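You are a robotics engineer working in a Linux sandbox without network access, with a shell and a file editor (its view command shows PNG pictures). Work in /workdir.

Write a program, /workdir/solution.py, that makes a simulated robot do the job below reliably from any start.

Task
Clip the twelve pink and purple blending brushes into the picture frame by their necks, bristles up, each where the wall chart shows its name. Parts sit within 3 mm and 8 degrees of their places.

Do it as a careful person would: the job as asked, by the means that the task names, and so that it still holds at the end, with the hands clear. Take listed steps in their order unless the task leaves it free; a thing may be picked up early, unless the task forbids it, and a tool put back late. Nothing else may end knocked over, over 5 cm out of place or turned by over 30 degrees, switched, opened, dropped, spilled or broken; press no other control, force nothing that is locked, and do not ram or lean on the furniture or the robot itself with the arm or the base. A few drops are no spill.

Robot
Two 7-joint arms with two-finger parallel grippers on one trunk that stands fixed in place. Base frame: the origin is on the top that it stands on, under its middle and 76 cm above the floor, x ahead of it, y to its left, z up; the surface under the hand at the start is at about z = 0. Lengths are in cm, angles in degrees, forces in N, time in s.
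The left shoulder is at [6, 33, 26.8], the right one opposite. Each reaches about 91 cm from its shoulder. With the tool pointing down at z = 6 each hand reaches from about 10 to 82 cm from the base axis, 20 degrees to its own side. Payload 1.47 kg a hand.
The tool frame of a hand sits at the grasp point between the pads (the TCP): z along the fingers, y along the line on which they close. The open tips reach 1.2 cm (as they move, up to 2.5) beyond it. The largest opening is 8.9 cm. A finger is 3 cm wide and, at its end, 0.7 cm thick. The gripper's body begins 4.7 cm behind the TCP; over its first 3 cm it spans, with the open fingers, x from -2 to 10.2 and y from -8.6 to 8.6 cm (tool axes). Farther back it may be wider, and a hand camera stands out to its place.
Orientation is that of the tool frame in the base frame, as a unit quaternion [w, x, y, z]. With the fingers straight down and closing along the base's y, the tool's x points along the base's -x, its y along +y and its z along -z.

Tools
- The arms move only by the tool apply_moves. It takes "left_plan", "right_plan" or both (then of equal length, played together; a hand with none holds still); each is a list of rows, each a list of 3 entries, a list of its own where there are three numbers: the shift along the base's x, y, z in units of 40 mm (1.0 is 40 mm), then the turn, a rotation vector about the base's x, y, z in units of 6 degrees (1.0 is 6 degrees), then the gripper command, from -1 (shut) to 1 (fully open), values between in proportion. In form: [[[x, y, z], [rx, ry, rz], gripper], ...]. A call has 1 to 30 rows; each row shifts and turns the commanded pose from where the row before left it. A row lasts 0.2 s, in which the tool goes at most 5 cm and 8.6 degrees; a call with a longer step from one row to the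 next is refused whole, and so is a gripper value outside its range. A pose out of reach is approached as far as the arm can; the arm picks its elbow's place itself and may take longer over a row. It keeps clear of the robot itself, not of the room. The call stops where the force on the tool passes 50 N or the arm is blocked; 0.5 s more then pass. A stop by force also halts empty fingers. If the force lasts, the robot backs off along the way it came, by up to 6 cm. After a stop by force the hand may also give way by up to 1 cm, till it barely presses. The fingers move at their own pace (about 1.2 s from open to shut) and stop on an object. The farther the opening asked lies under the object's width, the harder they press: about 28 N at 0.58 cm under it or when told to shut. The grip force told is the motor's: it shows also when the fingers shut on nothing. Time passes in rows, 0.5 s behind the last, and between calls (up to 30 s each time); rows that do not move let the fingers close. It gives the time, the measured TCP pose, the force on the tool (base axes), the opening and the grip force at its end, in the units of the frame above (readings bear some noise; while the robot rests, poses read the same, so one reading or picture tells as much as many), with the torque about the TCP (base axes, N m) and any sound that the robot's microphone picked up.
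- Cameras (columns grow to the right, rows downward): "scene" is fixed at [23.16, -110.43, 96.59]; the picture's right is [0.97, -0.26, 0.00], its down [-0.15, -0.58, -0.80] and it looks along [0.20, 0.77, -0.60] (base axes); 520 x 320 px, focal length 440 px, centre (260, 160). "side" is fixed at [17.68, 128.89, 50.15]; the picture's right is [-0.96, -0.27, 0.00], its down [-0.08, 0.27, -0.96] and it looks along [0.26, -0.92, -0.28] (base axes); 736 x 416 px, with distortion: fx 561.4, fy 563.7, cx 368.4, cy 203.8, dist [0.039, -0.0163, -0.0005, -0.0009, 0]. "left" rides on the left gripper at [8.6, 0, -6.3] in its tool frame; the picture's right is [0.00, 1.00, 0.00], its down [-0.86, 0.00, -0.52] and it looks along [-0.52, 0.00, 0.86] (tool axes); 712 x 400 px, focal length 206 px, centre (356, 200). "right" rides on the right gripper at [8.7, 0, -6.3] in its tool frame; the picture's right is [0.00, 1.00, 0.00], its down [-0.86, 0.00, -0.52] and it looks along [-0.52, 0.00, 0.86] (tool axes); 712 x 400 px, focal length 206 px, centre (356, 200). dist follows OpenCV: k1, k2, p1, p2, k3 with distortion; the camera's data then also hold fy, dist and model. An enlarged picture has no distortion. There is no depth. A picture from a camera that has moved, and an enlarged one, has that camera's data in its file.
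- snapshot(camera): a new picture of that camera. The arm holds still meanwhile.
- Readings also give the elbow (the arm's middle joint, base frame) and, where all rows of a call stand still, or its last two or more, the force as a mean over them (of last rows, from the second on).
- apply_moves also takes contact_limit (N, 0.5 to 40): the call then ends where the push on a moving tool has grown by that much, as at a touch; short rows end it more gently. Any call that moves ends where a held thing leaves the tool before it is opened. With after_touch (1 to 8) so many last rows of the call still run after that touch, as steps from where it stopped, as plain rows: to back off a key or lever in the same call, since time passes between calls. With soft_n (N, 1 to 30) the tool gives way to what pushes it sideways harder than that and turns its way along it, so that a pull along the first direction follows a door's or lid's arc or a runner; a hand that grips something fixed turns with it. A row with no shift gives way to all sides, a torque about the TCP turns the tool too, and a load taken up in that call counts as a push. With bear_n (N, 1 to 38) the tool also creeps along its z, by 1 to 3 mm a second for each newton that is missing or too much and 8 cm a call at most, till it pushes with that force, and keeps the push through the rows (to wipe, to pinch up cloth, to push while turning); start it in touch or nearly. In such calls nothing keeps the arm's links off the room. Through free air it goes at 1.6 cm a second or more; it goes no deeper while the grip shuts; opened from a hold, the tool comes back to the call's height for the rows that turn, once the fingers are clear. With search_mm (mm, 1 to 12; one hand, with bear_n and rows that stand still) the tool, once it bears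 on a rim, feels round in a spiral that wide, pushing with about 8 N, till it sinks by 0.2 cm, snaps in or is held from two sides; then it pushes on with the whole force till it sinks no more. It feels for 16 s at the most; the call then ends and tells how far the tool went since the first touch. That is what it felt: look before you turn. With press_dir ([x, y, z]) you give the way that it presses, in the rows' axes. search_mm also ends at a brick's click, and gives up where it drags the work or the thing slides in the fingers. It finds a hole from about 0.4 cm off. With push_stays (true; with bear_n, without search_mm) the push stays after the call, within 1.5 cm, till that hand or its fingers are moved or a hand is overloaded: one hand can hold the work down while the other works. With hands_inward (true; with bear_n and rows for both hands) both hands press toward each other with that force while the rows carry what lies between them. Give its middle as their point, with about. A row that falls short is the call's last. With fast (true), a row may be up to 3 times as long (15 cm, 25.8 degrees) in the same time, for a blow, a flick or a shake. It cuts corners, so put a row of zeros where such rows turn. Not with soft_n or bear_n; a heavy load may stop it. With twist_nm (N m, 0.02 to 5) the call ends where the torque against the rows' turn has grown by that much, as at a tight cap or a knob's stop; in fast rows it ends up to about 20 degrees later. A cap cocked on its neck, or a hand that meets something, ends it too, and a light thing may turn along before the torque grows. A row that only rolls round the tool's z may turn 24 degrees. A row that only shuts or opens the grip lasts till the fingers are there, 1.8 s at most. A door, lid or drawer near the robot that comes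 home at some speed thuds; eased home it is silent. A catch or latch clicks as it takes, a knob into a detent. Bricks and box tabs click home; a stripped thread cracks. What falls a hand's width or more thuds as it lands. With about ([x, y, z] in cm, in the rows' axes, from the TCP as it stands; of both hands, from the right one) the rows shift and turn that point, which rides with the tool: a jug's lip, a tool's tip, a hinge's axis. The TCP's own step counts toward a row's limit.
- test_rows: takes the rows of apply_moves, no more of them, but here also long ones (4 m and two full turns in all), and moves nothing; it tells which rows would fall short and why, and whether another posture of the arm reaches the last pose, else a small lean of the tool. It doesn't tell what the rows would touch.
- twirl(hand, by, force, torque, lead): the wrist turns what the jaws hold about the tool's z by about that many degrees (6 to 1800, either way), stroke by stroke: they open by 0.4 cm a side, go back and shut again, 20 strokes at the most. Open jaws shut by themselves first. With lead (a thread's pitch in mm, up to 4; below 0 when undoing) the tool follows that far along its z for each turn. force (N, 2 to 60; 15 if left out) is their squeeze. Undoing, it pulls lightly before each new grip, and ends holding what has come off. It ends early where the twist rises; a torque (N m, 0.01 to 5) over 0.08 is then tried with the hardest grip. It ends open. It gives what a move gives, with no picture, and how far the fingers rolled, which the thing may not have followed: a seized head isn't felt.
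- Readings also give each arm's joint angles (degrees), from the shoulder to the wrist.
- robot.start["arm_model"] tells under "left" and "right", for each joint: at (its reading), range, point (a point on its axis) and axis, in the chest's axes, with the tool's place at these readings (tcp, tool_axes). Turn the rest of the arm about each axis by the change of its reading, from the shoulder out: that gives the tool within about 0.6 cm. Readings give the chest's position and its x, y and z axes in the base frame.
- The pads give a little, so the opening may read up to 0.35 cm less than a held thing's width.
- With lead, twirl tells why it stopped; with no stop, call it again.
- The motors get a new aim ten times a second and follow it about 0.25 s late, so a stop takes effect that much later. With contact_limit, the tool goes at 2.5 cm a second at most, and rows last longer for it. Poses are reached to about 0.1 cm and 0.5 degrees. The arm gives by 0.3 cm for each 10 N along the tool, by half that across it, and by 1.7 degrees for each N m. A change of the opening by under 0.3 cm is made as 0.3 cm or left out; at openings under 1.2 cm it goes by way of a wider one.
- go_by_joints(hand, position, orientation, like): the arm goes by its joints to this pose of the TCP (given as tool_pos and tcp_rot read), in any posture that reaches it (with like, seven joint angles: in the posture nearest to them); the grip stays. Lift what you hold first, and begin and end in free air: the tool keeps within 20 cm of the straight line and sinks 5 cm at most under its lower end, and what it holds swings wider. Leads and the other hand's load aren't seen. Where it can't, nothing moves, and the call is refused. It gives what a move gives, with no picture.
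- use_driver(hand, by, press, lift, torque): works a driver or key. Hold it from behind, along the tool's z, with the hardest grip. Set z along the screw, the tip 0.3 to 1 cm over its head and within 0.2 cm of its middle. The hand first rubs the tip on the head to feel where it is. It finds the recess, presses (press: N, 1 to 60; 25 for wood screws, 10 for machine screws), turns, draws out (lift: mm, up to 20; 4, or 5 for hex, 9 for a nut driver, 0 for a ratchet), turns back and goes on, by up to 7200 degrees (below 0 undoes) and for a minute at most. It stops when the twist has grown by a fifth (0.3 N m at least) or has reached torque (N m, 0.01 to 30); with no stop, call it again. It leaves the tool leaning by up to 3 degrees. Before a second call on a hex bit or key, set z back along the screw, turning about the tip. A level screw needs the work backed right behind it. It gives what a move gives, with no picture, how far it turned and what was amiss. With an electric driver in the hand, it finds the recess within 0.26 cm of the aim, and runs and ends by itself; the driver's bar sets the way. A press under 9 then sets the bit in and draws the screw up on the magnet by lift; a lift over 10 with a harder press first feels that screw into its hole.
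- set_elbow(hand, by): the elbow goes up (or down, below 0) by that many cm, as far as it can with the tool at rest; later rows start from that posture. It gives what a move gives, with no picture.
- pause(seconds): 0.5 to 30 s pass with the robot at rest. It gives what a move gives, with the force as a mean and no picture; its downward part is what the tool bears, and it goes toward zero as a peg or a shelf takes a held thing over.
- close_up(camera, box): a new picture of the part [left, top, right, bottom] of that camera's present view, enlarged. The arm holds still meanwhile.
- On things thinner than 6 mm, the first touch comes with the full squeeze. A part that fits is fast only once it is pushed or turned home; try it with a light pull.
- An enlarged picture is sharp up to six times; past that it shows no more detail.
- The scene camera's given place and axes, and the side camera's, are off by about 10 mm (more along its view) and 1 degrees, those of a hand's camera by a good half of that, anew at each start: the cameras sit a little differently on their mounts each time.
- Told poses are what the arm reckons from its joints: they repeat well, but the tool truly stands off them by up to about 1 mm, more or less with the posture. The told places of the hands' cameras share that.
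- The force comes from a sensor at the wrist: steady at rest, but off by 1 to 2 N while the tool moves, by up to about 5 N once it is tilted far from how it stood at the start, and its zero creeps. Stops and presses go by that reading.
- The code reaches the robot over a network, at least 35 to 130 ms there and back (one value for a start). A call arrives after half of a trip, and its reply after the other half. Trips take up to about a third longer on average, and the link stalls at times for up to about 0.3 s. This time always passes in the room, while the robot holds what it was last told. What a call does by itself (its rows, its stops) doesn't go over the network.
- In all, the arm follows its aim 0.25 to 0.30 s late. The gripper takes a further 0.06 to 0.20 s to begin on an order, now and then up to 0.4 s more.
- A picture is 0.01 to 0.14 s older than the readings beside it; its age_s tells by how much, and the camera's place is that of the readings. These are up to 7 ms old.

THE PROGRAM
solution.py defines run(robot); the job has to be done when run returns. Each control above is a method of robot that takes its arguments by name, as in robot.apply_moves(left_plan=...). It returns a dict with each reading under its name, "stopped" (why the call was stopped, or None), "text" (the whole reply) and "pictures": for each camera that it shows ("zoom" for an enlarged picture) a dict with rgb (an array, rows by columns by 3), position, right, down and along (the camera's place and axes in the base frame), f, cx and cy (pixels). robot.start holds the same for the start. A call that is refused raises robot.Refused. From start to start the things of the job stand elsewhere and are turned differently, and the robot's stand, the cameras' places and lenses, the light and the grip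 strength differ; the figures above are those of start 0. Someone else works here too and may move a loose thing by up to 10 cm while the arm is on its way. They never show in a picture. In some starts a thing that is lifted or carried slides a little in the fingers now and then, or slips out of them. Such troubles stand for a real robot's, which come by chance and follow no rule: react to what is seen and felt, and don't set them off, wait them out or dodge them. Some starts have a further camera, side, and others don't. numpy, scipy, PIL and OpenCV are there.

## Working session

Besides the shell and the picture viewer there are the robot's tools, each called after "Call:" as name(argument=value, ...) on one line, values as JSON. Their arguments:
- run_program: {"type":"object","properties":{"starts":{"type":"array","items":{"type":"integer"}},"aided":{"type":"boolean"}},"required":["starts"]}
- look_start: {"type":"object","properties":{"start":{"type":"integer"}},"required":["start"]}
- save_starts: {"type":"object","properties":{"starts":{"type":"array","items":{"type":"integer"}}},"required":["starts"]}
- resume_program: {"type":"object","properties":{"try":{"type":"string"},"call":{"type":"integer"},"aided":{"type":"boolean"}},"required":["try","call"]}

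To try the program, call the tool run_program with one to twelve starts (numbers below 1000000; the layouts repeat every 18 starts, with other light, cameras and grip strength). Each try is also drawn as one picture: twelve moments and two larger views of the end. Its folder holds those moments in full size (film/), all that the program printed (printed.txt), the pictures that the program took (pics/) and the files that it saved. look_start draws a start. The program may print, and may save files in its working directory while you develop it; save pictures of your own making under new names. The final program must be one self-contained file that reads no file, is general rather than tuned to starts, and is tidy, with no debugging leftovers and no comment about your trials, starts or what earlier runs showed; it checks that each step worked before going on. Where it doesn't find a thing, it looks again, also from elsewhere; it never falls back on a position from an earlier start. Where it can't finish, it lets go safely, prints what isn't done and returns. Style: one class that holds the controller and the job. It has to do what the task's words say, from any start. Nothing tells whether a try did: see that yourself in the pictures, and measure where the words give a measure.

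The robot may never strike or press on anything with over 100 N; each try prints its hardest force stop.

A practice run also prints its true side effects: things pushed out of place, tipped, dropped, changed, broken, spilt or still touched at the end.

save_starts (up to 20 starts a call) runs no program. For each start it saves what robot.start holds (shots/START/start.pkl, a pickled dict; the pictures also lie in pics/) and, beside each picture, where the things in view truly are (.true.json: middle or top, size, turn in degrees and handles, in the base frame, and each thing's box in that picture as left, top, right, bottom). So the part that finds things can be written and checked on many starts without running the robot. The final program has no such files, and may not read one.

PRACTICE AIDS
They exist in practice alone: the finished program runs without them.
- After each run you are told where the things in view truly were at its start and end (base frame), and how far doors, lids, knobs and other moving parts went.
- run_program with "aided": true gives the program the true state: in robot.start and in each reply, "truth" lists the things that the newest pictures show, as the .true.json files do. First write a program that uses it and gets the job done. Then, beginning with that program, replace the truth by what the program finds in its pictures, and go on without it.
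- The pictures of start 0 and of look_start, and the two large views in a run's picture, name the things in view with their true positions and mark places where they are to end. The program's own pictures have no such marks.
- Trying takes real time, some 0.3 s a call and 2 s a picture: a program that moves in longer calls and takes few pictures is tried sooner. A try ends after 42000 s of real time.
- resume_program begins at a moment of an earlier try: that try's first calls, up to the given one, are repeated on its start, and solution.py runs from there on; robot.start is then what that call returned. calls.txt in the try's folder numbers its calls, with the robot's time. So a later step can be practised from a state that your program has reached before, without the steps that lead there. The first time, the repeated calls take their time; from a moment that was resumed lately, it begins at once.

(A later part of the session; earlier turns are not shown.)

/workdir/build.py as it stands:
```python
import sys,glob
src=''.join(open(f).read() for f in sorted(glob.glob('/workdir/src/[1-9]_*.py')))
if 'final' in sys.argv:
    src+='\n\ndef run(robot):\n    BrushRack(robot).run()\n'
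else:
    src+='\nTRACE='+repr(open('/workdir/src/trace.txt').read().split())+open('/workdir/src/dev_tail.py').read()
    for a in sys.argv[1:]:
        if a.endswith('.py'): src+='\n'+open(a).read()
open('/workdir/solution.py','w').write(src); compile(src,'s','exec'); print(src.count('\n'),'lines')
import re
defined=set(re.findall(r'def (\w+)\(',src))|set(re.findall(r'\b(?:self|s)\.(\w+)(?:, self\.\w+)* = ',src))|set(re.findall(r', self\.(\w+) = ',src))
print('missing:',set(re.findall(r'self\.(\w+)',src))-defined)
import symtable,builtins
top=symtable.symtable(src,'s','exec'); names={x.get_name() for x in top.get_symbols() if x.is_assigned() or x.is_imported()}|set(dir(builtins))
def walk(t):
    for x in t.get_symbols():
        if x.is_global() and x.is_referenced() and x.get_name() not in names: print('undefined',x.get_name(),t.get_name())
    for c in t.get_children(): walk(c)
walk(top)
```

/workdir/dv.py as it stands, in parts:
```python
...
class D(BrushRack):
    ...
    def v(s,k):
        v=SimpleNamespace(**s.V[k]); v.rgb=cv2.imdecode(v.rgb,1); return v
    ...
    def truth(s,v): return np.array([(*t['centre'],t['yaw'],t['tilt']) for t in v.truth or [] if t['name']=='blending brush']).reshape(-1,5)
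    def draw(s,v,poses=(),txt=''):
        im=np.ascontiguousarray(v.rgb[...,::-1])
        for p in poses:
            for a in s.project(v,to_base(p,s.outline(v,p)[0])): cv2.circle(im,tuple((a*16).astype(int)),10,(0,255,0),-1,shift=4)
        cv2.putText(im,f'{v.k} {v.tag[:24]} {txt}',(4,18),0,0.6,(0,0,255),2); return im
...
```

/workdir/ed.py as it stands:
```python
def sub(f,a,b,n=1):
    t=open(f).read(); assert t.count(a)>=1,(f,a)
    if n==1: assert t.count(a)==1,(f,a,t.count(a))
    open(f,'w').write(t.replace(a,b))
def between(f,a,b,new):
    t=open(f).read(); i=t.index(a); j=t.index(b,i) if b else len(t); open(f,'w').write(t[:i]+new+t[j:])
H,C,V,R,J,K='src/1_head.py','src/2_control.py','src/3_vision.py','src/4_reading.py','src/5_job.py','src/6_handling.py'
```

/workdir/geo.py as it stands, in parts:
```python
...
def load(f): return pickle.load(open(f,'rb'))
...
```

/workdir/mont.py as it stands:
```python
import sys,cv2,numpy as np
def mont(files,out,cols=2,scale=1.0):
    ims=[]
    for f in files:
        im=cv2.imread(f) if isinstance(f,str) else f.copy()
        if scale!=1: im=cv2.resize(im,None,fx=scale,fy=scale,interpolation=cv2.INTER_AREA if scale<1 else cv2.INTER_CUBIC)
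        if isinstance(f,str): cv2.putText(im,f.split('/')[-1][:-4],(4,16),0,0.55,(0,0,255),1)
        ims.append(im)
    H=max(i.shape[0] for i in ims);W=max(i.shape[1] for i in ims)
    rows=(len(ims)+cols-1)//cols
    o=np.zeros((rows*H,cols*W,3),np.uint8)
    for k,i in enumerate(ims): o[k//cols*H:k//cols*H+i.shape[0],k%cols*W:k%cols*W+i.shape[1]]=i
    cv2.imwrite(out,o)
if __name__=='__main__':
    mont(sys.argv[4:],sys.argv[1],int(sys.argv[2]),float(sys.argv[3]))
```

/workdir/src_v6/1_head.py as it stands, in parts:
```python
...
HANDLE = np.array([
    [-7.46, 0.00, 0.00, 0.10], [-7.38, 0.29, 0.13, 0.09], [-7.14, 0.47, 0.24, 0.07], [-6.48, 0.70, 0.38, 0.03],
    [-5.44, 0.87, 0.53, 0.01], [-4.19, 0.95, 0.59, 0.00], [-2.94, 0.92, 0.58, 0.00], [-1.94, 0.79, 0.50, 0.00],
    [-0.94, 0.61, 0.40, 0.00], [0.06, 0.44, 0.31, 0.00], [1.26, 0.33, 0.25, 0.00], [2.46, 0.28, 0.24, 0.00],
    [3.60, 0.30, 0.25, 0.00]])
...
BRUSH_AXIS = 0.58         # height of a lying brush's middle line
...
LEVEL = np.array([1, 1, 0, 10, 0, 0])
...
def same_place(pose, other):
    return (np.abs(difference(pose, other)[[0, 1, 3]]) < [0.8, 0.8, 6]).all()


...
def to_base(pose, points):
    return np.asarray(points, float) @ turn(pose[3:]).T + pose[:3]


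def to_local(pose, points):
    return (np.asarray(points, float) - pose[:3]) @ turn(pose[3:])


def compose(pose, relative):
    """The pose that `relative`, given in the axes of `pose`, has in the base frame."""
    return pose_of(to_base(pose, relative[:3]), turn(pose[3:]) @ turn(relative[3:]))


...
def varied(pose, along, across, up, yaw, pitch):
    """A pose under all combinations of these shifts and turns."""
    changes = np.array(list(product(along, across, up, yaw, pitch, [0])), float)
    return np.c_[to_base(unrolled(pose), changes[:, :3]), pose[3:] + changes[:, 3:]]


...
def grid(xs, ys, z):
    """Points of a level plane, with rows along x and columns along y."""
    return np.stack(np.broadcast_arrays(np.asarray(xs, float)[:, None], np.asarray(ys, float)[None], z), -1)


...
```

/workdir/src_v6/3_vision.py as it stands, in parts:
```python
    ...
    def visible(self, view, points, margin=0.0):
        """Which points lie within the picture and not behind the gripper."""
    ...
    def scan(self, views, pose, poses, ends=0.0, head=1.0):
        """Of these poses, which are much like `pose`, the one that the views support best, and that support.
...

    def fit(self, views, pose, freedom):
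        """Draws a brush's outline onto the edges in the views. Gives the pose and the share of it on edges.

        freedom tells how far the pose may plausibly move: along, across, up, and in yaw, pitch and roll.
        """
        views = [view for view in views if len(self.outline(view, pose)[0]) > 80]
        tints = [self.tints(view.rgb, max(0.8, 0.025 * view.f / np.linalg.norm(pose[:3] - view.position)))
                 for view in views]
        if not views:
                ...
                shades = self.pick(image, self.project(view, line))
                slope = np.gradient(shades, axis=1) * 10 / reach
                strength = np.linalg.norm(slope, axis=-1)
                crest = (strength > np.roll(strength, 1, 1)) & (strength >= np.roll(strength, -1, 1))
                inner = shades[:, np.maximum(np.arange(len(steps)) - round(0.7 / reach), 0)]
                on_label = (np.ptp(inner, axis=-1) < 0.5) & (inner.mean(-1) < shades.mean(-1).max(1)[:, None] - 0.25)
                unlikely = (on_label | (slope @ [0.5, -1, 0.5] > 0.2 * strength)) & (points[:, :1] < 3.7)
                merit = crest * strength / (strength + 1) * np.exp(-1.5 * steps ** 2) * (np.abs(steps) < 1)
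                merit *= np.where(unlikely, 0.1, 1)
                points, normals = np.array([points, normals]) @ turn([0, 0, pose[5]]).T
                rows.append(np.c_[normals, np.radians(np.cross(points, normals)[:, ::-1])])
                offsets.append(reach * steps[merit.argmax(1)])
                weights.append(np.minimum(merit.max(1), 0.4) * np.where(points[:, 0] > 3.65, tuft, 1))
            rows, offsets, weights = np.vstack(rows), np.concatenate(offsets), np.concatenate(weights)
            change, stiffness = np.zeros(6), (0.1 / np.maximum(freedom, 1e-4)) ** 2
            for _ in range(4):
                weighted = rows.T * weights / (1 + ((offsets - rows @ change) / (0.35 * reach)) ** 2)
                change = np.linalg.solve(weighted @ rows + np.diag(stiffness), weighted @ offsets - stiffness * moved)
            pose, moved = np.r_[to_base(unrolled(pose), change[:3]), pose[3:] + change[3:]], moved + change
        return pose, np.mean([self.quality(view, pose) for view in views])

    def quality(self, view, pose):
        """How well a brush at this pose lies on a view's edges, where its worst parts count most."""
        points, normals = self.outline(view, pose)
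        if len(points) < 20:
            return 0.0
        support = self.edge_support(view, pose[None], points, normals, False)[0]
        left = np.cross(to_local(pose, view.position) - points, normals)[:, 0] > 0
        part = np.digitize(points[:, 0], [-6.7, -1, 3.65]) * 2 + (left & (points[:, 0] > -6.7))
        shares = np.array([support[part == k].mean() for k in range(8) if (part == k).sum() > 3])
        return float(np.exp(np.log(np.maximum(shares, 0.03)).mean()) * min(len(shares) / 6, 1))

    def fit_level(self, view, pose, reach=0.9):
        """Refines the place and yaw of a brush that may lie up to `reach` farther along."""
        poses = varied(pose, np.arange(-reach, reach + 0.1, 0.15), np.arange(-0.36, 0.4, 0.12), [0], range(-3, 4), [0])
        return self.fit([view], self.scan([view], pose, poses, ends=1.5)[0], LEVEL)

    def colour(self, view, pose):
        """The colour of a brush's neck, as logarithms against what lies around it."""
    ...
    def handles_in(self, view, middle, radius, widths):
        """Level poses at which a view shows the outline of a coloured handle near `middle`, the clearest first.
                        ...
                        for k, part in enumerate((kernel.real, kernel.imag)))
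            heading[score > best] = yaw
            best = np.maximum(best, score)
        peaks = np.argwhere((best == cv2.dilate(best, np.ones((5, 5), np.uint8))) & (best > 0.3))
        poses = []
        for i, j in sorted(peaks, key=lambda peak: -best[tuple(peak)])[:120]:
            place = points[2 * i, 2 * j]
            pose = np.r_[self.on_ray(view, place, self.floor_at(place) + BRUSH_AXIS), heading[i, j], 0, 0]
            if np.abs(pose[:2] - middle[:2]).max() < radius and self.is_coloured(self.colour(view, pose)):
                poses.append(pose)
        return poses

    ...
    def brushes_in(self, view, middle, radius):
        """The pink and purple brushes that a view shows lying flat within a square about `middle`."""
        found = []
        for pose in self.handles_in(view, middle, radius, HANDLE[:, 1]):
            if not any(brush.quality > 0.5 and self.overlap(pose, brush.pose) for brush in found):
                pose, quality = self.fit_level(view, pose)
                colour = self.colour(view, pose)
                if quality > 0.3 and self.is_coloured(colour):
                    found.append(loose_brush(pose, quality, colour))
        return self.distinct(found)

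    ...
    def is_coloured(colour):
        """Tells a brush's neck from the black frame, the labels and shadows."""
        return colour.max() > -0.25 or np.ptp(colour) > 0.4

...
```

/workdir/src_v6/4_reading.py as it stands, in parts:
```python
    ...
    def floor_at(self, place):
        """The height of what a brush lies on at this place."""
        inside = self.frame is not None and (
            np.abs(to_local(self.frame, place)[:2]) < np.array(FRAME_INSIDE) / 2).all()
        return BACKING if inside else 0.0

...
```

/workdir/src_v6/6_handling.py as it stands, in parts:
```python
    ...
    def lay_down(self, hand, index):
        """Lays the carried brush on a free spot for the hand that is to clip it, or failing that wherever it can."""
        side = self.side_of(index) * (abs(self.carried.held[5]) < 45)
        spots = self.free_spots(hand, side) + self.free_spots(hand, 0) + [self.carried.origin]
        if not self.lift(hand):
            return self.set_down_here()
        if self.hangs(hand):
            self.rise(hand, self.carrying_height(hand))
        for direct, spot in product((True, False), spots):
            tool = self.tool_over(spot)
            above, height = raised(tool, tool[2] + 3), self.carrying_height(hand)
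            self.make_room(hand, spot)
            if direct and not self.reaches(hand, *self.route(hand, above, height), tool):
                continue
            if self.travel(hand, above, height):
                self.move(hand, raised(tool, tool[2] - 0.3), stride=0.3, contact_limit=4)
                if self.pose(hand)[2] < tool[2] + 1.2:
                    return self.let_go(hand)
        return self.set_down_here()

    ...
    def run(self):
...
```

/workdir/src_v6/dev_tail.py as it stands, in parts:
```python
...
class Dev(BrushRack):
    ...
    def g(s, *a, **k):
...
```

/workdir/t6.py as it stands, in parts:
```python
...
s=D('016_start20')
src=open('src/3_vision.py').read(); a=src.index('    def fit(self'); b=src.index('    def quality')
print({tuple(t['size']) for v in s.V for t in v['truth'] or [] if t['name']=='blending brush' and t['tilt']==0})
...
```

View /workdir/tmp/m.png

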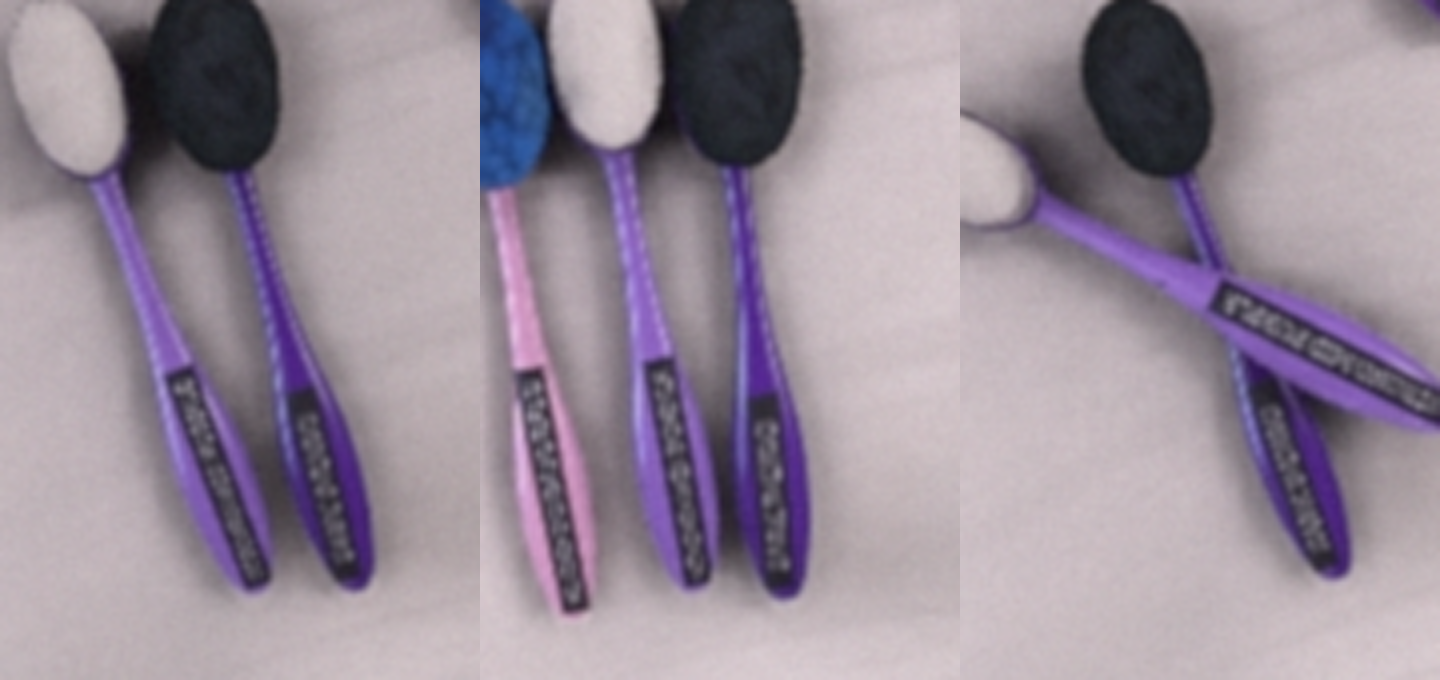

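```bash
cd /workdir; f=runs/035_start149/log.txt; n=$(grep -n "failed take" $f | head -1 | cut -d: -f1); sed -n "$((n-2)),$((n+16))p" $f | sed 's/  */ /g; s/\[ /[/g; s/ \]/]/g' | cut -c1-200; echo; f=runs/035_start157/log.txt; n=$(grep -n "SLIP" $f | head -1 | cut -d: -f1); sed -n "$((n-4)),$((n+12))p" $f | sed 's/  */ /g; s/\[ /[/g; s/ \]/]/g' | cut -c1-200;  echo; f=runs/035_start152/log.txt; sed -n '/FILL 3/,/FILL 5/p' $f | grep -v "ELBOW" | sed 's/  */ /g; s/\[ /[/g; s/ \]/]/g; s/held \[[^]]*\]//' | cut -c1-150 | head -70
```

```text
 true [52.6 -4.4 2.1 1. 1.] seen-true [0.01 -0.02 0. -0.21]
211s [332] v67 FILL 2 True frame [45.06 -5.92 0.9 -0.07 0. 0.]
 failed take left ((5.62, 180, 0),) [20.48 24.21 0.58 252.99 -0. 0.] [18.79 18.77 8.35 72.75 0.09 0.07]
 249s v70 TROUBLE the fingers did not get the brush
 ELBOW 250.2 left [90. -74. -58. 177. -57. 75. -20.] [62. -53. -23. 181. -23. 53. -45.]
 259s v73 examine [20.48 24.21] 14 []
 288s v76 examine [16.24 32.12] 3 [([16.3, 32.1, 0.6, -106.8, 0.3, -0.5], 0.77)]
 true exam [16.1 32.1 1.2 -107. 0.] seen-true [0.16 0. 0.03 0.2]
296s [533] v78 search(6, [20.48 24.21]) -> B[16.29 32.15 0.58 253.79 0. 0.]
 323s v79 take left [16.22 32.23 0.58 -106.76 0. -0.01] (-6.0, 180, 35) op 1.55 q 0.84
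 true take [16.1 32.1 1.2 -107. 0.] seen-true [0.12 0.13 0. 0.24]
 SHORT lay_down left [18. 38. 9. 74. 35. 1.] [30. 20. 3. -160. 35. 1.] left hand would fall short: row 4, 5, 6 (row 4: joint 4 at its end (1 is at the shoulder); short by 3.9 cm and 32.0 degrees; anot
 SHORT lay_down left [18. 38. 9. 74. 35. 1.] [34. 21. 3. -160. 35. 1.] left hand would fall short: row 4 (row 4: joint 4 at its end (1 is at the shoulder); short by 3.5 cm and 30.0 degrees; another po
 let go left [18. 54.03 0.58 -90.17 0.02 0.14] [30. -71. -100. 130. -49. 87. -120.]
 ELBOW 335.4 left [36. -70. -99. 117. -46. 92. -124.] [75. -24. -149. 121. -3. 72. -161.]
 ELBOW 344.4 left [65. 73. -131. 162. 45. 86. -42.] [108. 50. -168. 166. 10. 65. -8.]
 355s v82 take left [18.04 54.03 0.58 -90.4 0. 0.] (-3.7, 180, 0) op 1.85 q 0.76
 true take [18. 53.8 1.2 -90. 0.] seen-true [0.04 0.23 -0. -0.4]
 sight [0.04 -2.41 3.04 0.07] frame+ [0.04 0.] held [-3.68 -0.13 -2.07 179.68 0.24 -0.24] op 1.85 F [0.0, 0.5, 0.2] Fh [-4.7, -1.7, 20.6] q [0.67 0.49]

 true [52.7 -1.2 2.1 0. 0.] seen-true [0.07 0.07 0. 0.02]
380s [757] v101 FILL 5 True frame [45.23 9.12 0.9 -0.08 0. 0.]
 412s v104 take right [19.43 -23.92 0.58 -88.29 -0. -0.07] (0.0, 180, 20) op 1.03 q 0.77
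 true take [19.4 -24.1 1.2 -89. 0.] seen-true [0.03 0.18 0. 0.71]
 SLIP 414.6 stopped in row 6 (right hand): the held thing left the tool; the commanded pose is now the measured one [40.73 23.8 4.21 -90.11 -11.61 0.26] [28.82 -18.37 9.01 102.84 19.93 -0.14]
 415s v104 TROUBLE the brush slipped out of the fingers
 423s v107 examine [28.73 -17.94] 14 []
 442s v110 examine [25.33 -18.69] 3 [([25.4, -18.7, 0.6, -114.9, -0.0, 3.6], 0.71)]
 true exam [25.3 -18.8 1.2 -115. 0.] seen-true [0.07 0.14 -0.01 0.14]
446s [955] v112 search(7, [28.73 -17.94]) -> B[25.33 -18.62 0.58 245.5 -0. 0.]
 456s v113 take right [25.41 -18.69 0.58 -114.75 0. 0.] (-3.7, 180, 0) op 1.85 q 0.6
 true take [25.3 -18.8 1.2 -115. 0.] seen-true [0.11 0.11 -0. 0.25]
 sight [-0.03 -2.65 3.08 -0.37] frame+ [0.06 0.02] held [-3.73 0.03 -2.07 179.49 -0.06 0.1] op 1.85 F [0.1, 0.0, 0.1] Fh [-3.1, 0.3, 18.0] q [0.69 0.43]
 true [37.4 12. 5.1 -2. 0.] seen-true [0.08 0.1 0.09 -0.]
 tip -0.16 F [0.3, 0.0, 0.1] tool [33.83 14.81 4.21 179.54 -0. -0.34] q [45. 31. 16. 108. -12. 42. 68.]
 sight [0.02 -1.7 0.01 0.53] frame+ [0. 0.] held [-3.73 -0.05 -2.06 179.35 -0.22 0.1] op 1.85 F [0.0, -0.1, 0.6] Fh [-3.4, 0.7, 18.9] q [0.75 0.55]
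 true [37.5 12.9 2.1 -1. 0.] seen-true [0.05 0.09 0.01 -0.1]

350s [627] v88 FILL 3 True frame [45.14 4.35 0.9 -0.36 0. 0.]
 362s v90 take right [34.16 -20.9 0.58 -3.9 -0. -0.] (-3.7, 180, 0) op 1.88 q 0.51
 true take [33.7 -21. 1.2 -5. 0.] seen-true [0.46 0.1 0. 1.1]
 sight [0.01 -2.62 3.02 -1.27] frame+ [0.08 -0.02]  op 1.88 F [-0.5, -0.2, -0.3] Fh [-4.3, 0.3, 19.6] q [0.67 0.37]
 true [52.4 -4.7 5.1 -2. 0.] seen-true [0.43 0.01 0.02 -0.63]
 tip 0.34 F [-0.7, -0.1, 0.1] tool [49.15 -1.99 4.26 -179.54 -0.12 0.34] q [61. 30. -26. 113. 19. 42. 22.]
 sight [0.05 -1.77 0.12 0.35] frame+ [-0.04 0.]  op 1.88 F [-0.4, -0.4, -0.1] Fh [-4.2, 0.6, 19.6] q [0.61 0.44]
 true [52.5 -4. 2.2 -1. 1.] seen-true [0.34 0.08 -0.01 -0.01]
 push 0.03 F [-0.4, -0.4, -0.1]
 sight [0.21 -0.63 0.02 -1.13] frame+ [-0.02 0.04]  op 1.88 F [1.7, -4.5, -0.3] Fh [-4.1, 0.5, 19.4] q [0.49 0.43]
 true [52.6 -2.7 2.2 -2. 0.] seen-true [0.42 0.04 -0.08 -0.49]
 push 0.0 F [1.7, -4.5, -0.3]
 sight [0.09 0.19 0.09 0.37] frame+ [0.02 -0.04]  op 1.88 F [3.5, -3.7, -0.1] Fh [-4.3, 0.6, 19.7] q [0.36 0.4]
 true [52.5 -2. 2.2 -1. 1.] seen-true [0.43 0.04 -0.02 0.01]
 push 0.0 F [3.5, -3.7, -0.1]
 sight [0.08 0.2 0.08 0.64] frame+ [0. -0.02]  op 1.88 F [5.8, -1.8, -1.2] Fh [-4.3, 0.5, 19.7] q [0.36 0.42]
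 true [52.5 -2. 2.2 0. 1.] seen-true [0.42 0. -0.04 -0.71]
 push 0.0 F [5.8, -1.8, -1.2]
 sight [0.09 0.18 0.1 0.63] frame+ [-0.06 0.02]  op 1.88 F [6.7, -0.5, -1.5] Fh [-4.3, 0.9, 19.7] q [0.37 0.43]
 true [52.5 -2. 2.2 0. 0.] seen-true [0.37 0.01 -0. -0.72]
 push 0.0 F [6.7, -0.5, -1.5]
 sight [0.05 0.18 0.11 0.69] frame+ [-0.02 -0.02]  op 1.88 F [7.2, 0.2, -0.5] Fh [-4.5, 0.9, 19.7] q [0.36 0.42]
 true [52.4 -2. 2.2 0. 0.] seen-true [0.41 -0.01 0.01 -0.66]
 push 0.0 F [7.2, 0.2, -0.5]
 sight [0.08 0.17 0.1 0.34] frame+ [-0.18 -0.1]  op 1.88 F [4.8, 0.0, 1.3] Fh [-4.4, -0.5, 19.4] q [0.35 0.43]
 true [52.3 -2.1 2.2 -1. 0.] seen-true [0.36 -0. 0. -0.02]
 let go right [52.66 -2.1 1.58 -1.02 0.11 -0.1] [60. 30. -26. 114. 19. 40. 22.]
 sight [-0.36 0.12 0. 0.25] frame+ [0.02 0.]  op 2.55 F [-0.7, -0.1, -0.2] Fh [-4.4, -0.6, 19.5] q [0.62 0.63]
 true [52.3 -2.2 2.2 -1. 7.] seen-true [-0.06 0.07 -0.1 -0.1]
 388s v101 TROUBLE the brush does not sit in its place
 399s v104 examine [52.24 -2.13] 14 []
 422s v107 examine [52.26 -2.11] 3 [([52.3, -2.1, 1.5, -1.1, -0.4, 4.9], 0.56)]
 true exam [52.3 -2.3 2.1 -1. 7.] seen-true [-0.04 0.1 0.06 -0.05]
427s [798] v109 search(4, [52.24 -2.13]) -> B[52.22 -2.08 1.48 358.91 0. -0.]
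 456s v111 take right [52.23 -2.2 1.48 -0.92 -0. -0.] (-3.7, 180, 0) op 1.85 q 0
 true take [52.3 -2.3 2.2 0. 7.] seen-true [-0.07 0.1 -0.1 -0.92]
 sight [-0.35 0.1 -0. 0.98] frame+ [0. 0.]  op 1.85 F [-0.4, -0.2, -0.1] Fh [-4.4, 0.6, 19.7] q [0.41 0.51]
 true [52.3 -2.3 2.2 0. 7.] seen-true [-0.07 0.14 -0.1 -1.07]
 push 0.0 F [-0.4, -0.2, -0.1]
 sight [0.05 0. -0.01 -0.16] frame+ [0. -0.02]  op 1.85 F [-0.3, 0.1, -0.1] Fh [-4.3, 0.6, 19.8] q [0.45 0.49]
 true [52.7 -2.3 2.1 -2. 7.] seen-true [-0.07 0.08 -0.01 -0.21]
 let go right [52.63 -2.22 1.47 -2.21 0.12 -0.] [53. 28. -18. 115. 14. 39. 28.]
 sight [0.14 0.11 0. 0.98] frame+ [0. 0.]  op 2.52 F [-0.1, -0.4, 0.0] Fh [-4.3, 0.6, 19.7] q [0.58 0.54]
 true [52.7 -2.2 2.1 -1. 0.] seen-true [0.02 0.02 0. -0.08]
460s [860] v114 FILL 4 True frame [45.01 4.32 0.9 -1.05 0. 0.]
 sight [-0.11 0.24 0. 0.2] frame+ [-0.1 0.02]  op 8.88 F [0.0, -0.1, 0.1] Fh [-0.1, -0.1, -0.5] q [0.51 0.53]
 true [52.5 14.7 2.1 2. 0.] seen-true [-0.07 0.07 0. -0.3]
 sight [-0.08 0.1 0. -0.05] frame+ [0.04 -0.04]  op 8.88 F [0.0, -0.4, -0.3] Fh [-0.1, -0.2, -0.4] q [0.51 0.39]
 true [52.6 10.2 2.1 0. 0.] seen-true [-0.17 0.08 0. -0.05]
 sight [-0.11 0.07 0. -0.14] frame+ [0.06 0.]  op 8.88 F [0.1, -0.2, 0.1] Fh [-0.1, -0.1, -0.4] q [0.44 0.58]
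 true [52.6 5.8 2.1 0. 0.] seen-true [-0.17 0.03 0. -0.14]
 sight [-0.06 -0. 0. -0.59] frame+ [0.08 0.]  op 8.88 F [0.0, -0.3, 0.1] Fh [-0.1, -0.1, -0.5] q [0.53 0.51]
 true [52.6 1.2 2.1 -2. 0.] seen-true [-0.13 0.03 0. -0.59]
 sight [-0.02 0.1 0. 0.25] frame+ [0.04 0.]  op 8.88 F [-0.1, -0.2, -0.1] Fh [-0.1, 0.0, -0.5] q [0.51 0.49]
 true [52.6 -2.2 2.1 -1. 0.] seen-true [-0.07 0.06 0. -0.75]
 sight [-0.14 -0.1 0. 0.47] frame+ [-0.24 0.]  op 8.88 F [0.0, -0.2, 0.0] Fh [0.0, 0.0, -0.3] q [0.48 0.69]
 true [37.2 13.7 2.1 0. 0.] seen-true [-0.14 0.03 0. -0.53]
484s [881] v121 check_all() -> None
 509s v124 take right [32.79 -24.18 0.58 -1.15 -0. -0.] (-3.7, 180, 0) op 1.88 q 0.65
 true take [32.8 -24.3 1.2 -2. 0.] seen-true [-0.01 0.12 0. 0.85]
 sight [-0.19 -2.69 3.24 -1.39] frame+ [0.24 0.06]  op 1.88 F [-0.1, 0.2, -0.3] Fh [-4.8, 0.3, 19.8] q [0.68 0.41]
 true [52.2 -8.4 5.4 -3. 16.] seen-true [-0.05 0.06 0.03 0.04]
 tip 0.3 F [0.2, -0.1, -0.3] tool [48.59 -5.76 4.21 179.77 0.46 0.23] q [46. 24. -14. 120. 8. 37. 27.]
 sight [-0.05 -1.75 0.26 -0.73] frame+ [0.02 -0.04]  op 1.85 F [-0.4, 0.2, 1.0] Fh [-4.8, 0.5, 20.0] q [0.7 0.56]
 true [52.3 -7.5 2.5 -1. 16.] seen-true [0.03 0.03 -0.06 -1.29]
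 push 0.08 F [-0.4, 0.2, 1.0]
 sight [0.08 -0.12 0.08 0.59] frame+ [-0.02 0.04]  op 1.85 F [0.7, -1.4, 1.7] Fh [-4.5, 0.6, 19.4] q [0.47 0.59]
 true [52.4 -6.1 2.1 -1. 1.] seen-true [0.06 0.06 0.09 0.02]
 push 0.0 F [0.7, -1.4, 1.7]
 sight [-0.07 0.09 0.11 -0.27] frame+ [0.02 -0.02]  op 1.85 F [0.4, -1.1, 2.4] Fh [-4.7, 0.7, 19.5] q [0.46 0.55]
```

```bash
cd /workdir; python - <<'E'
import sys; sys.path.insert(0,'/workdir')
from dv import *
s=D('035_start152'); v=s.v(90); p=np.array([34.16,-20.9,0.58,-3.9,0,0]); t=np.array([33.7,-20.95,0.58,-4.6,0,0])
for st in (p,t):
    f,q=s.fit([v],st,LEVEL); print('fit',f,q); print('level',*s.fit_level(v,st))
for a in np.arange(-0.9,0.5,0.15):
    c=compose(p,np.array([a,0,0,0,0,0])); b,x=s.scan([v],c,varied(c,[0],np.arange(-0.36,0.4,0.06),[0],np.arange(-3,3.1,0.5),[0]),ends=1.5); print(round(a,2),b[[0,1,3]],round(x,3),round(s.quality(v,b),2))
ims=[s.draw(v,[p]),s.draw(v,[s.fit([v],t,LEVEL)[0]])]
ims=[cv2.resize(i[:,220:480],None,fx=2.2,fy=2.2,interpolation=cv2.INTER_CUBIC) for i in ims+[s.draw(v)]]; cv2.imwrite('tmp/m.png',np.hstack(ims))
E
grep -h "true take" runs/03[035]*/log.txt | sed 's/.*seen-true \[//; s/\]//' | awk '{x=($1<0)?-$1:$1; print int(x*10)/10}' | sort | uniq -c
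```

```text
fit [ 34.18 -20.88   0.58  -3.83   0.    -0.  ] 0.5024845801074016
level [ 34.15 -20.88   0.58  -3.84   0.    -0.  ] 0.5035369614989226
fit [ 33.76 -20.94   0.58  -5.05   0.    -0.  ] 0.6483927395926286
level [ 34.16 -20.88   0.58  -4.03   0.    -0.  ] 0.5080991791419968
-0.9 [ 33.26 -20.84  -5.9 ] 0.686 0.26
-0.75 [ 33.41 -20.85  -4.9 ] 0.753 0.35
-0.6 [ 33.56 -20.92  -5.9 ] 0.777 0.38
-0.45 [ 33.71 -20.93  -5.4 ] 0.858 0.56
-0.3 [ 33.86 -20.94  -4.9 ] 0.944 0.71
-0.15 [ 34.01 -20.95  -4.9 ] 0.957 0.59
0.0 [ 34.16 -20.9   -4.4 ] 0.896 0.5
0.15 [ 34.31 -20.91  -3.9 ] 0.841 0.36
0.3 [ 34.46 -20.92  -3.9 ] 0.822 0.43
0.45 [ 34.61 -20.93  -3.9 ] 0.805 0.39
    206 0
     62 0.1
      8 0.2
      3 0.3
      2 0.4
      1 0.5
```

View /workdir/tmp/m.png

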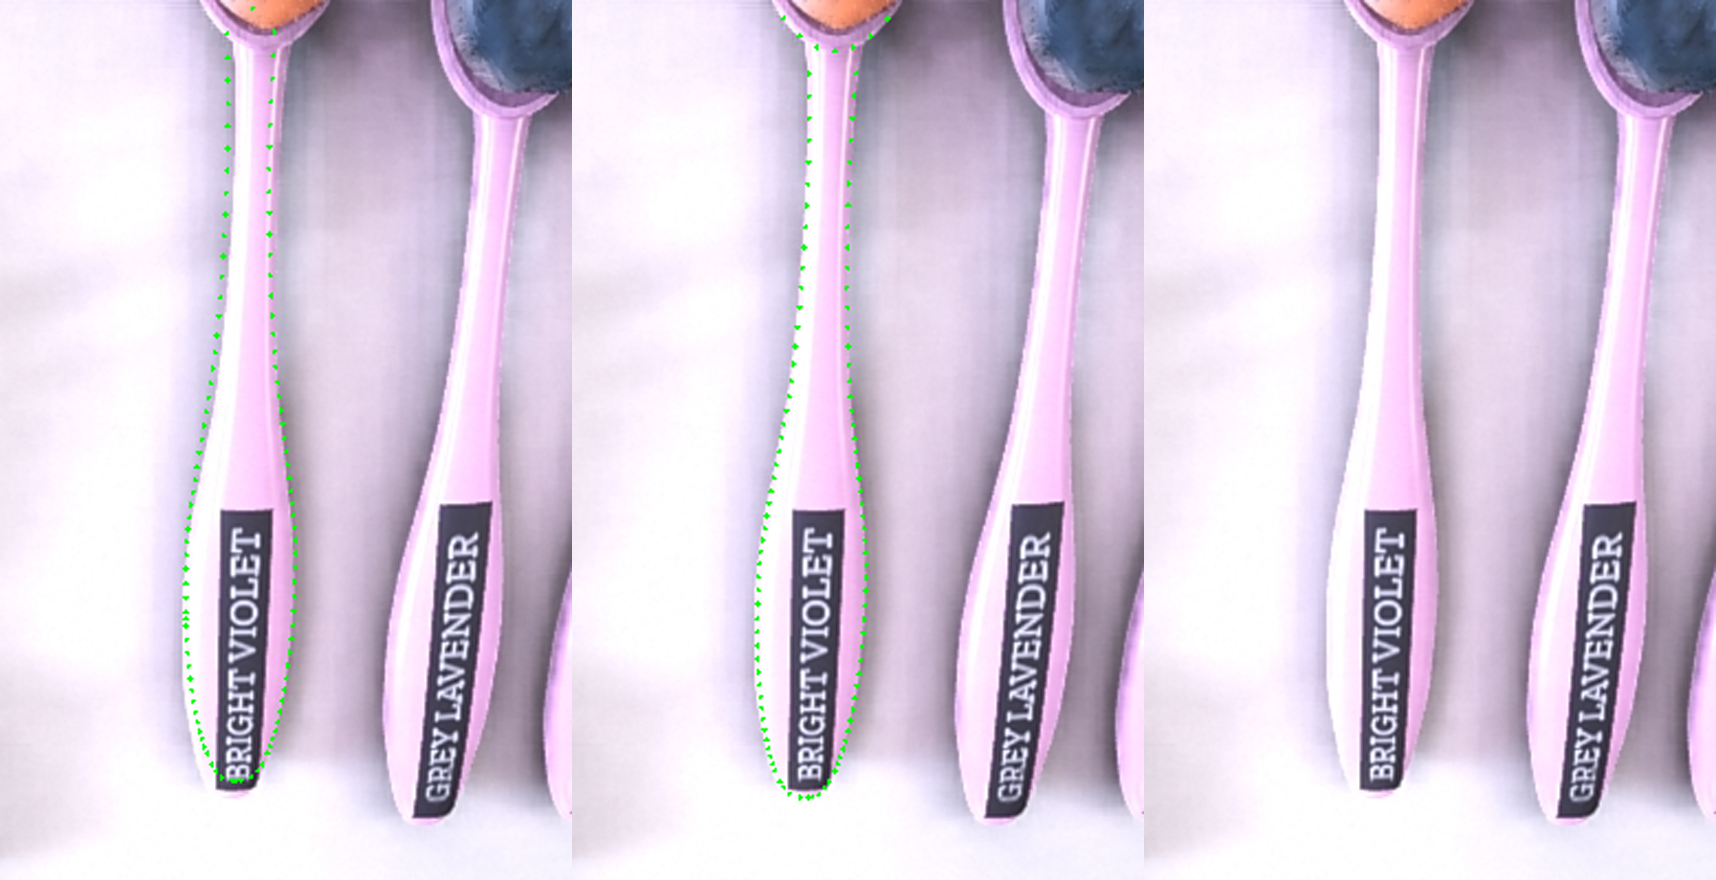

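```bash
cd /workdir; cat > t35.py <<'E'
import sys; sys.path.insert(0,'/workdir')
from dv import *
from multiprocessing import Pool
def one(run):
    s=D(run); out=[]; rng=np.random.default_rng(1)
    for k,V in enumerate(s.V):
        take=V['tag']=='look_closely<take'; insp=V['tag']=='sight<sight' and V['carried'] is None
        if not(take or insp): continue
        v=s.v(k); T=s.truth(v); g=to_base(v.tool,[-7,0,-6])
        t=T[np.linalg.norm(T[:,:2]-g[:2],axis=1).argmin()]
        if t[4]>1.5 or np.linalg.norm(t[:2]-g[:2])>2: continue
        tp=np.r_[t[:2],1.48 if t[2]>1.6 else 0.58,t[3],0,0]
        st=tp+np.r_[rng.normal(0,0.1,2),0,rng.normal(0,0.5),0,0]
        if take: a=s.fit_level(v,st)
        else:
            a=s.fit([v],st,LEVEL)
        opts=[a]+[s.fit([v],compose(a[0],np.array([d,0,0,0,0,0])),LEVEL) for d in (-0.3,0.3)]
        e=[to_local(tp,o[0][:3])[0] for o in opts]; q=[o[1] for o in opts]
        out.append([int(run[-3:])+int(run[:3])*1000,k,V['hand']=='left',take,*e,*q])
    return out
runs=[os.path.basename(os.path.dirname(f)) for p in sys.argv[1:] for f in sorted(glob.glob(f'runs/{p}*/dev.pkl'))]
with Pool(2) as P: R=np.array(sum(P.map(one,runs),[]),float)
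np.save('tmp/t35.npy',R)
E
time python t35.py 033 035; cat > t36.py <<'E'
import numpy as np
np.set_printoptions(suppress=True,precision=2,linewidth=200)
R=np.load('tmp/t35.npy'); E=R[:,4:7].copy(); Q=R[:,7:10]
for key in {tuple(r) for r in R[:,[0,2,3]]}:
    m=(R[:,[0,2,3]]==key).all(1); E[m]-=np.median(R[m,4])
for take in (1,0):
    m=R[:,3]==take
    for name,e in [('now',E[:,0])]+[(f'best{b}',E[np.arange(len(E)),(Q+[b,0,0]).argmax(1)]) for b in (0,0.03,0.06)]:
        print(take,name,m.sum(),'sd',e[m].std().round(3),np.histogram(np.abs(e[m]),[0,.1,.15,.2,.3,.4,2])[0])
print(np.c_[R[:,:4],E,Q][np.abs(E[:,0])>0.2])
E
python t36.py
```

```text
1 now 163 sd 0.086 [149   8   2   1   0   3]
1 best0 163 sd 0.086 [146  12   1   1   0   3]
1 best0.03 163 sd 0.087 [147  10   2   1   0   3]
1 best0.06 163 sd 0.087 [148   9   2   1   0   3]
0 now 392 sd 0.076 [352  25   5   6   2   2]
0 best0 392 sd 0.1 [347  23   6   9   1   6]
0 best0.03 392 sd 0.082 [351  24   3   9   1   4]
0 best0.06 392 sd 0.076 [353  24   4   8   0   3]
[[33148.     123.       0.       0.      -0.34    -0.73    -0.3      0.27     0.28     0.52]
 [33149.      77.       1.       0.      -0.52    -0.88    -0.3      0.23     0.26     0.24]
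 [33151.     105.       0.       1.       0.5      0.54     0.58     0.49     0.48     0.46]
 [33152.      52.       1.       0.       0.21    -0.17     0.21     0.43     0.43     0.43]
 [33152.     182.       1.       0.       0.33    -0.08     0.33     0.38     0.45     0.39]
 [33152.     184.       1.       0.      -0.21    -0.2     -0.2      0.4      0.4      0.42]
 [33152.     185.       1.       0.       0.28    -0.06     0.28     0.44     0.41     0.38]
 [33152.     229.       1.       0.       0.2     -0.22     0.22     0.39     0.37     0.39]
 [33152.     282.       1.       0.       0.22    -0.52     0.65     0.36     0.34     0.37]
 [33152.     312.       1.       0.       0.23     0.09     0.42     0.28     0.31     0.29]
 [33152.     316.       1.       0.       0.58     0.08     0.91     0.2      0.28     0.18]
 [35152.      90.       0.       1.       0.44     0.43     0.75     0.5      0.5      0.43]
 [35154.     114.       0.       1.      -0.25    -0.26    -0.25     0.77     0.77     0.77]
 [35154.     126.       0.       1.       0.53     0.51     0.77     0.44     0.45     0.29]]
real	0m24.724s
user	0m41.213s
sys	0m4.141s
```

```bash
cd /workdir; cat > t37.py <<'E'
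import sys; sys.path.insert(0,'/workdir')
import dv
from dv import *
import inspect,textwrap
from multiprocessing import Pool
src=open('src/3_vision.py').read(); i=src.index('    def fit(self'); j=src.index('    def quality(')
body=textwrap.dedent(src[i:j]).replace("np.where(points[:, 0] > 3.65, tuft, 1)","np.where(points[:, 0] > 3.65, np.where((points[:, 0] < XM) & (points[:, 2] < 0.3), W, tuft), 1)")
G=dict(vars(dv)); exec(body,G); D.fit=G['fit']
VAR=[(0.01,0),(1,4.4),(2,4.4),(4,4.4),(2,4.1),(1,5.0)]
def one(run):
    s=D(run); out=[]; rng=np.random.default_rng(1)
    for k,V in enumerate(s.V):
        take=V['tag']=='look_closely<take'; insp=V['tag']=='sight<sight' and V['carried'] is None; held=V['tag']=='sight<sight' and not insp
        if not(take or insp or held): continue
        v=s.v(k); T=s.truth(v); g=to_base(v.tool,[-7,0,-6]) if not held else v.carried['pose']
        t=T[np.linalg.norm(T[:,:2]-g[:2],axis=1).argmin()]
        if t[4]>1.5 or np.linalg.norm(t[:2]-g[:2])>2: continue
        tp=np.r_[t[:2],g[2] if held else 1.48 if t[2]>1.6 else 0.58,t[3],0,0]
        st=tp+np.r_[rng.normal(0,0.1,2)*[1,0.5],0,rng.normal(0,0.5),0,0]; opts=[]
        for G['W'],G['XM'] in VAR:
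            opts.append(s.fit_level(v,st) if take else s.fit([v],st,LEVEL))
        e=[to_local(tp,o[0][:3])[0] for o in opts]; q=[o[1] for o in opts]
        out.append([int(run[-3:])+int(run[:3])*1000,k,V['hand']=='left',take+2*held,*e,*q])
    return out
runs=[os.path.basename(os.path.dirname(f)) for p in sys.argv[1:] for f in sorted(glob.glob(f'runs/{p}*/dev.pkl'))]
with Pool(2) as P: R=np.array(sum(P.map(one,runs),[]),float)
n=len(VAR); E=R[:,4:4+n].copy(); Q=R[:,4+n:]; E0=E.copy()
for key in {tuple(r) for r in R[:,[0,2,3]]}:
    m=(R[:,[0,2,3]]==key).all(1); E[m]-=np.median(E[m],0)
for kind in (1,0,2):
    m=R[:,3]==kind
    for c in range(n): print(['insp','take','held'][kind],VAR[c],m.sum(),'mean',np.median(E0[m,c]).round(3),'sd',E[m,c].std().round(3),np.histogram(np.abs(E[m,c]),[0,.1,.15,.2,.3,.4,2])[0],'q',Q[m,c].mean().round(3))
np.save('tmp/t37.npy',np.c_[R[:,:4],E,Q])
E
time python t37.py 033 035
```

```text
take (0.01, 0) 163 mean -0.005 sd 0.092 [147   9   2   1   0   4] q 0.705
take (1, 4.4) 163 mean 0.009 sd 0.083 [141  15   3   2   1   1] q 0.721
take (2, 4.4) 163 mean 0.05 sd 0.091 [135  14   8   4   1   1] q 0.715
take (4, 4.4) 163 mean 0.08 sd 0.086 [133  20   5   3   1   1] q 0.701
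take (2, 4.1) 163 mean 0.051 sd 0.093 [134  14   9   4   1   1] q 0.714
take (1, 5.0) 163 mean 0.008 sd 0.083 [142  13   4   2   1   1] q 0.722
insp (0.01, 0) 392 mean -0.063 sd 0.078 [359  18   7   2   4   2] q 0.596
insp (1, 4.4) 392 mean -0.027 sd 0.06 [358  21   8   3   2   0] q 0.638
insp (2, 4.4) 392 mean -0.001 sd 0.065 [358  21   5   7   1   0] q 0.642
insp (4, 4.4) 392 mean 0.01 sd 0.071 [341  33   8   9   1   0] q 0.635
insp (2, 4.1) 392 mean 0.001 sd 0.066 [361  17   6   6   2   0] q 0.639
insp (1, 5.0) 392 mean -0.027 sd 0.06 [363  16   7   4   2   0] q 0.637
held (0.01, 0) 397 mean -0.014 sd 0.132 [261  73  36  11   5  11] q 0.497
held (1, 4.4) 397 mean -0.016 sd 0.113 [287  61  27  10   6   6] q 0.523
held (2, 4.4) 397 mean -0.025 sd 0.114 [287  61  30   8   5   6] q 0.531
held (4, 4.4) 397 mean -0.032 sd 0.119 [270  66  36  14   5   6] q 0.53
held (2, 4.1) 397 mean -0.024 sd 0.112 [291  59  24  13   5   5] q 0.53
held (1, 5.0) 397 mean -0.013 sd 0.111 [294  61  23   8   5   6] q 0.524
real	1m3.134s
user	1m53.855s
sys	0m6.836s
```

```bash
cd /workdir; cat > tmp/e42.py <<'E'
import sys; sys.path.insert(0,'/workdir')
from ed import *
sub(V,"""                merit *= np.where(unlikely, 0.1, 1)
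""","""                merit *= np.where(unlikely, 0.1, 1)
                on_tuft = points[:, 0] > np.where(points[:, 2] < 0.3, 5.0, 3.65)
""")
sub(V,"np.where(points[:, 0] > 3.65, tuft, 1))","np.where(on_tuft, tuft, 1))")
sub(V,"""            if np.abs(pose[:2] - middle[:2]).max() < radius and self.is_coloured(self.colour(view, pose)):
""","""            colours = (self.colour(view, beside) for beside in varied(pose, [0], [0, -0.4, 0.4], [0], [0], [0]))
            if np.abs(pose[:2] - middle[:2]).max() < radius and any(map(self.is_coloured, colours)):
""")
sub(V,"""        found = []
        for pose in self.handles_in(view, middle, radius, HANDLE[:, 1]):
""","""        found = []
        known = [np.r_[brush.pose[:2], self.floor_at(brush.pose[:3]) + BRUSH_AXIS, brush.pose[3], 0, 0]
                 for brush in self.brushes if np.abs(brush.pose[:2] - middle[:2]).max() < radius]
        for pose in self.handles_in(view, middle, radius, HANDLE[:, 1]) + known:
""")
sub(K,"for direct, spot in product((True, False), spots):","for strict, spot in product((True, False), spots):")
sub(K,"if direct and not self.reaches","if strict and not self.reaches")
sub(K,"if self.pose(hand)[2] < tool[2] + 1.2:","if self.pose(hand)[2] < tool[2] + (0.45 if strict else 1.2):")
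E
python tmp/e42.py; python build.py; cat > t38.py <<'E'
import sys; sys.path.insert(0,'/workdir')
from dv import *
import dv
from multiprocessing import Pool
OLD={}; exec(compile(''.join(open(f).read() for f in sorted(glob.glob('/workdir/src_v6/[1-9]_*.py'))),'src','exec'),OLD)
def one(run):
    s=D(run); s.brushes=[]; o=OLD['BrushRack'](SimpleNamespace(start={})); res=np.zeros((2,4)); notes=[]
    ks=[k for k,V in enumerate(s.V) if V['tag']=='look_at<look_around']
    for k in ks[::3]:
        v=s.v(k); s.frame=o.frame=v.frame; T=s.truth(v); mid=v.position.copy()
        if not len(T): continue
        P=[np.r_[t[:2],t[2]-0.62,t[3],0,0] for t in T]
        sh=lambda p: np.abs(p[:2]-mid[:2]).max()<13 and s.visible(v,to_base(p,grid(np.linspace(-7.5,7.5,7),[-1,1],0))).all()
        for n,x in enumerate((o,s)):
            v.edges=None; t0=time.time(); B=[b for b in x.brushes_in(v,mid,14) if sh(b.pose)]; dt=time.time()-t0
            want=[p for p,t in zip(P,T) if sh(p) and t[4]<2]
            miss=[p for p in want if not any(same_place(p,b.pose) for b in B)]
            false=[b for b in B if not any(np.linalg.norm(p[:2]-b.pose[:2])<1.5 for p in P)]
            res[n]+=[len(want),len(miss),len(false),dt]
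            if n and (miss or false): notes.append((k,[m[[0,1,3]].tolist() for m in miss],[(b.pose[[0,1,3]].round(1).tolist(),round(float(b.quality),2)) for b in false]))
    return run,res.round().tolist(),notes
runs=[os.path.basename(os.path.dirname(f)) for p in sys.argv[1:] for f in sorted(glob.glob(f'runs/{p}*/dev.pkl'))]
cv2.setNumThreads(1)
with Pool(2) as P:
    for r in P.imap(one,runs): print(*r,flush=True)
E
time python t38.py 033 035
```

```text
1749 lines
missing: set()
undefined __class__ g
033_start148 [[19.0, 0.0, 1.0, 5.0], [19.0, 0.0, 1.0, 7.0]] [(49, [], [([37.1, 39.2, 358.7], 0.66)])]
033_start149 [[15.0, 0.0, 2.0, 5.0], [15.0, 0.0, 2.0, 6.0]] [(19, [], [([37.3, 29.3, -1.0], 0.57)]), (49, [], [([37.3, 29.3, 359.1], 0.52)])]
033_start150 [[27.0, 0.0, 2.0, 9.0], [27.0, 0.0, 2.0, 11.0]] [(19, [], [([37.1, 29.3, 358.6], 0.59)]), (49, [], [([37.0, 29.3, 358.3], 0.55)])]
033_start151 [[16.0, 0.0, 1.0, 7.0], [16.0, 0.0, 2.0, 8.0]] [(19, [], [([37.1, 34.1, 360.1], 0.42)]), (49, [], [([37.2, 34.3, 358.6], 0.55)])]
033_start152 [[26.0, 0.0, 3.0, 9.0], [26.0, 0.0, 3.0, 11.0]] [(53, [], [([37.3, 39.4, 358.6], 0.46)]), (80, [], [([37.3, 39.3, 358.7], 0.54)]), (236, [], [([36.6, -7.6, 202.0], 0.32)])]
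033_start153 [[17.0, 0.0, 1.0, 6.0], [17.0, 0.0, 1.0, 7.0]] [(19, [], [([37.1, 29.4, -1.1], 0.56)])]
035_start149 [[15.0, 0.0, 1.0, 5.0], [15.0, 0.0, 1.0, 7.0]] [(57, [], [([37.3, 29.3, 358.9], 0.5)])]
035_start152 [[15.0, 0.0, 2.0, 6.0], [15.0, 0.0, 2.0, 8.0]] [(21, [], [([37.3, 39.3, 358.8], 0.41)]), (57, [], [([37.2, 39.3, 358.7], 0.46)])]
035_start154 [[19.0, 0.0, 2.0, 6.0], [19.0, 0.0, 2.0, 7.0]] [(19, [], [([37.2, 39.2, -1.2], 0.61)]), (53, [], [([37.2, 39.2, 358.8], 0.55)])]
035_start155 [[21.0, 0.0, 1.0, 7.0], [21.0, 0.0, 1.0, 8.0]] [(53, [], [([32.3, 34.3, 358.6], 0.55)])]
035_start156 [[29.0, 1.0, 1.0, 11.0], [29.0, 1.0, 1.0, 15.0]] [(54, [], [([37.3, 29.2, 359.2], 0.54)]), (132, [[32.3, -43.1, 4.0]], [])]
035_start157 [[10.0, 0.0, 2.0, 6.0], [10.0, 0.0, 2.0, 7.0]] [(23, [], [([37.3, 44.3, 358.6], 0.67)]), (57, [], [([37.3, 44.3, -1.8], 0.66)])]
real	1m38.205s
user	2m56.361s
sys	0m9.139s
```

```bash
cd /workdir; python build.py final; awk 'length>120{print FILENAME":"FNR": "length}' src/[1-9]*.py; python - <<'E'
import re,ast
s=open('/workdir/solution.py').read(); t=ast.parse(s)
names=[n.id for a in t.body if isinstance(a,ast.Assign) for tg in a.targets for n in ast.walk(tg) if isinstance(n,ast.Name)]+[n.name for n in ast.walk(t) if isinstance(n,ast.FunctionDef)]
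print([n for n in names if len(re.findall(r'\b'+n+r'\b',s))<2])
print([a for a in set(re.findall(r'self\.(\w+) = ',s)) if len(re.findall(r'\.'+a+r'\b',s))<2])
E
python -m pyflakes solution.py 2>&1 | head; awk 'length>120' src/[1-9]*.py
```

```text
1611 lines
missing: set()
src/3_vision.py:312: 121
src/4_reading.py:19: 121
src/4_reading.py:130: 121
src/4_reading.py:142: 121
['__init__']
[]
python3.13: No module named pyflakes
            rolled = sorted((self.scan(views, start, varied(start, np.arange(-1.2, 1.3, 0.2), 0.15 * steps, 0.25 * steps,
        low, high = np.maximum([left - 10, top - 10], 0), np.minimum([left + width + 10, top + height + 10], PICTURE - 1)
                best = (score.max(), np.r_[TABLE[np.unravel_index(score.argmax(), score.shape)][:2], BACKING, yaw, 0, 0])
            crest = (drop > 0.3) & (drop >= np.roll(drop, 1, 1)) & (drop >= np.roll(drop, -1, 1)) & (abs(depths) < reach)
```

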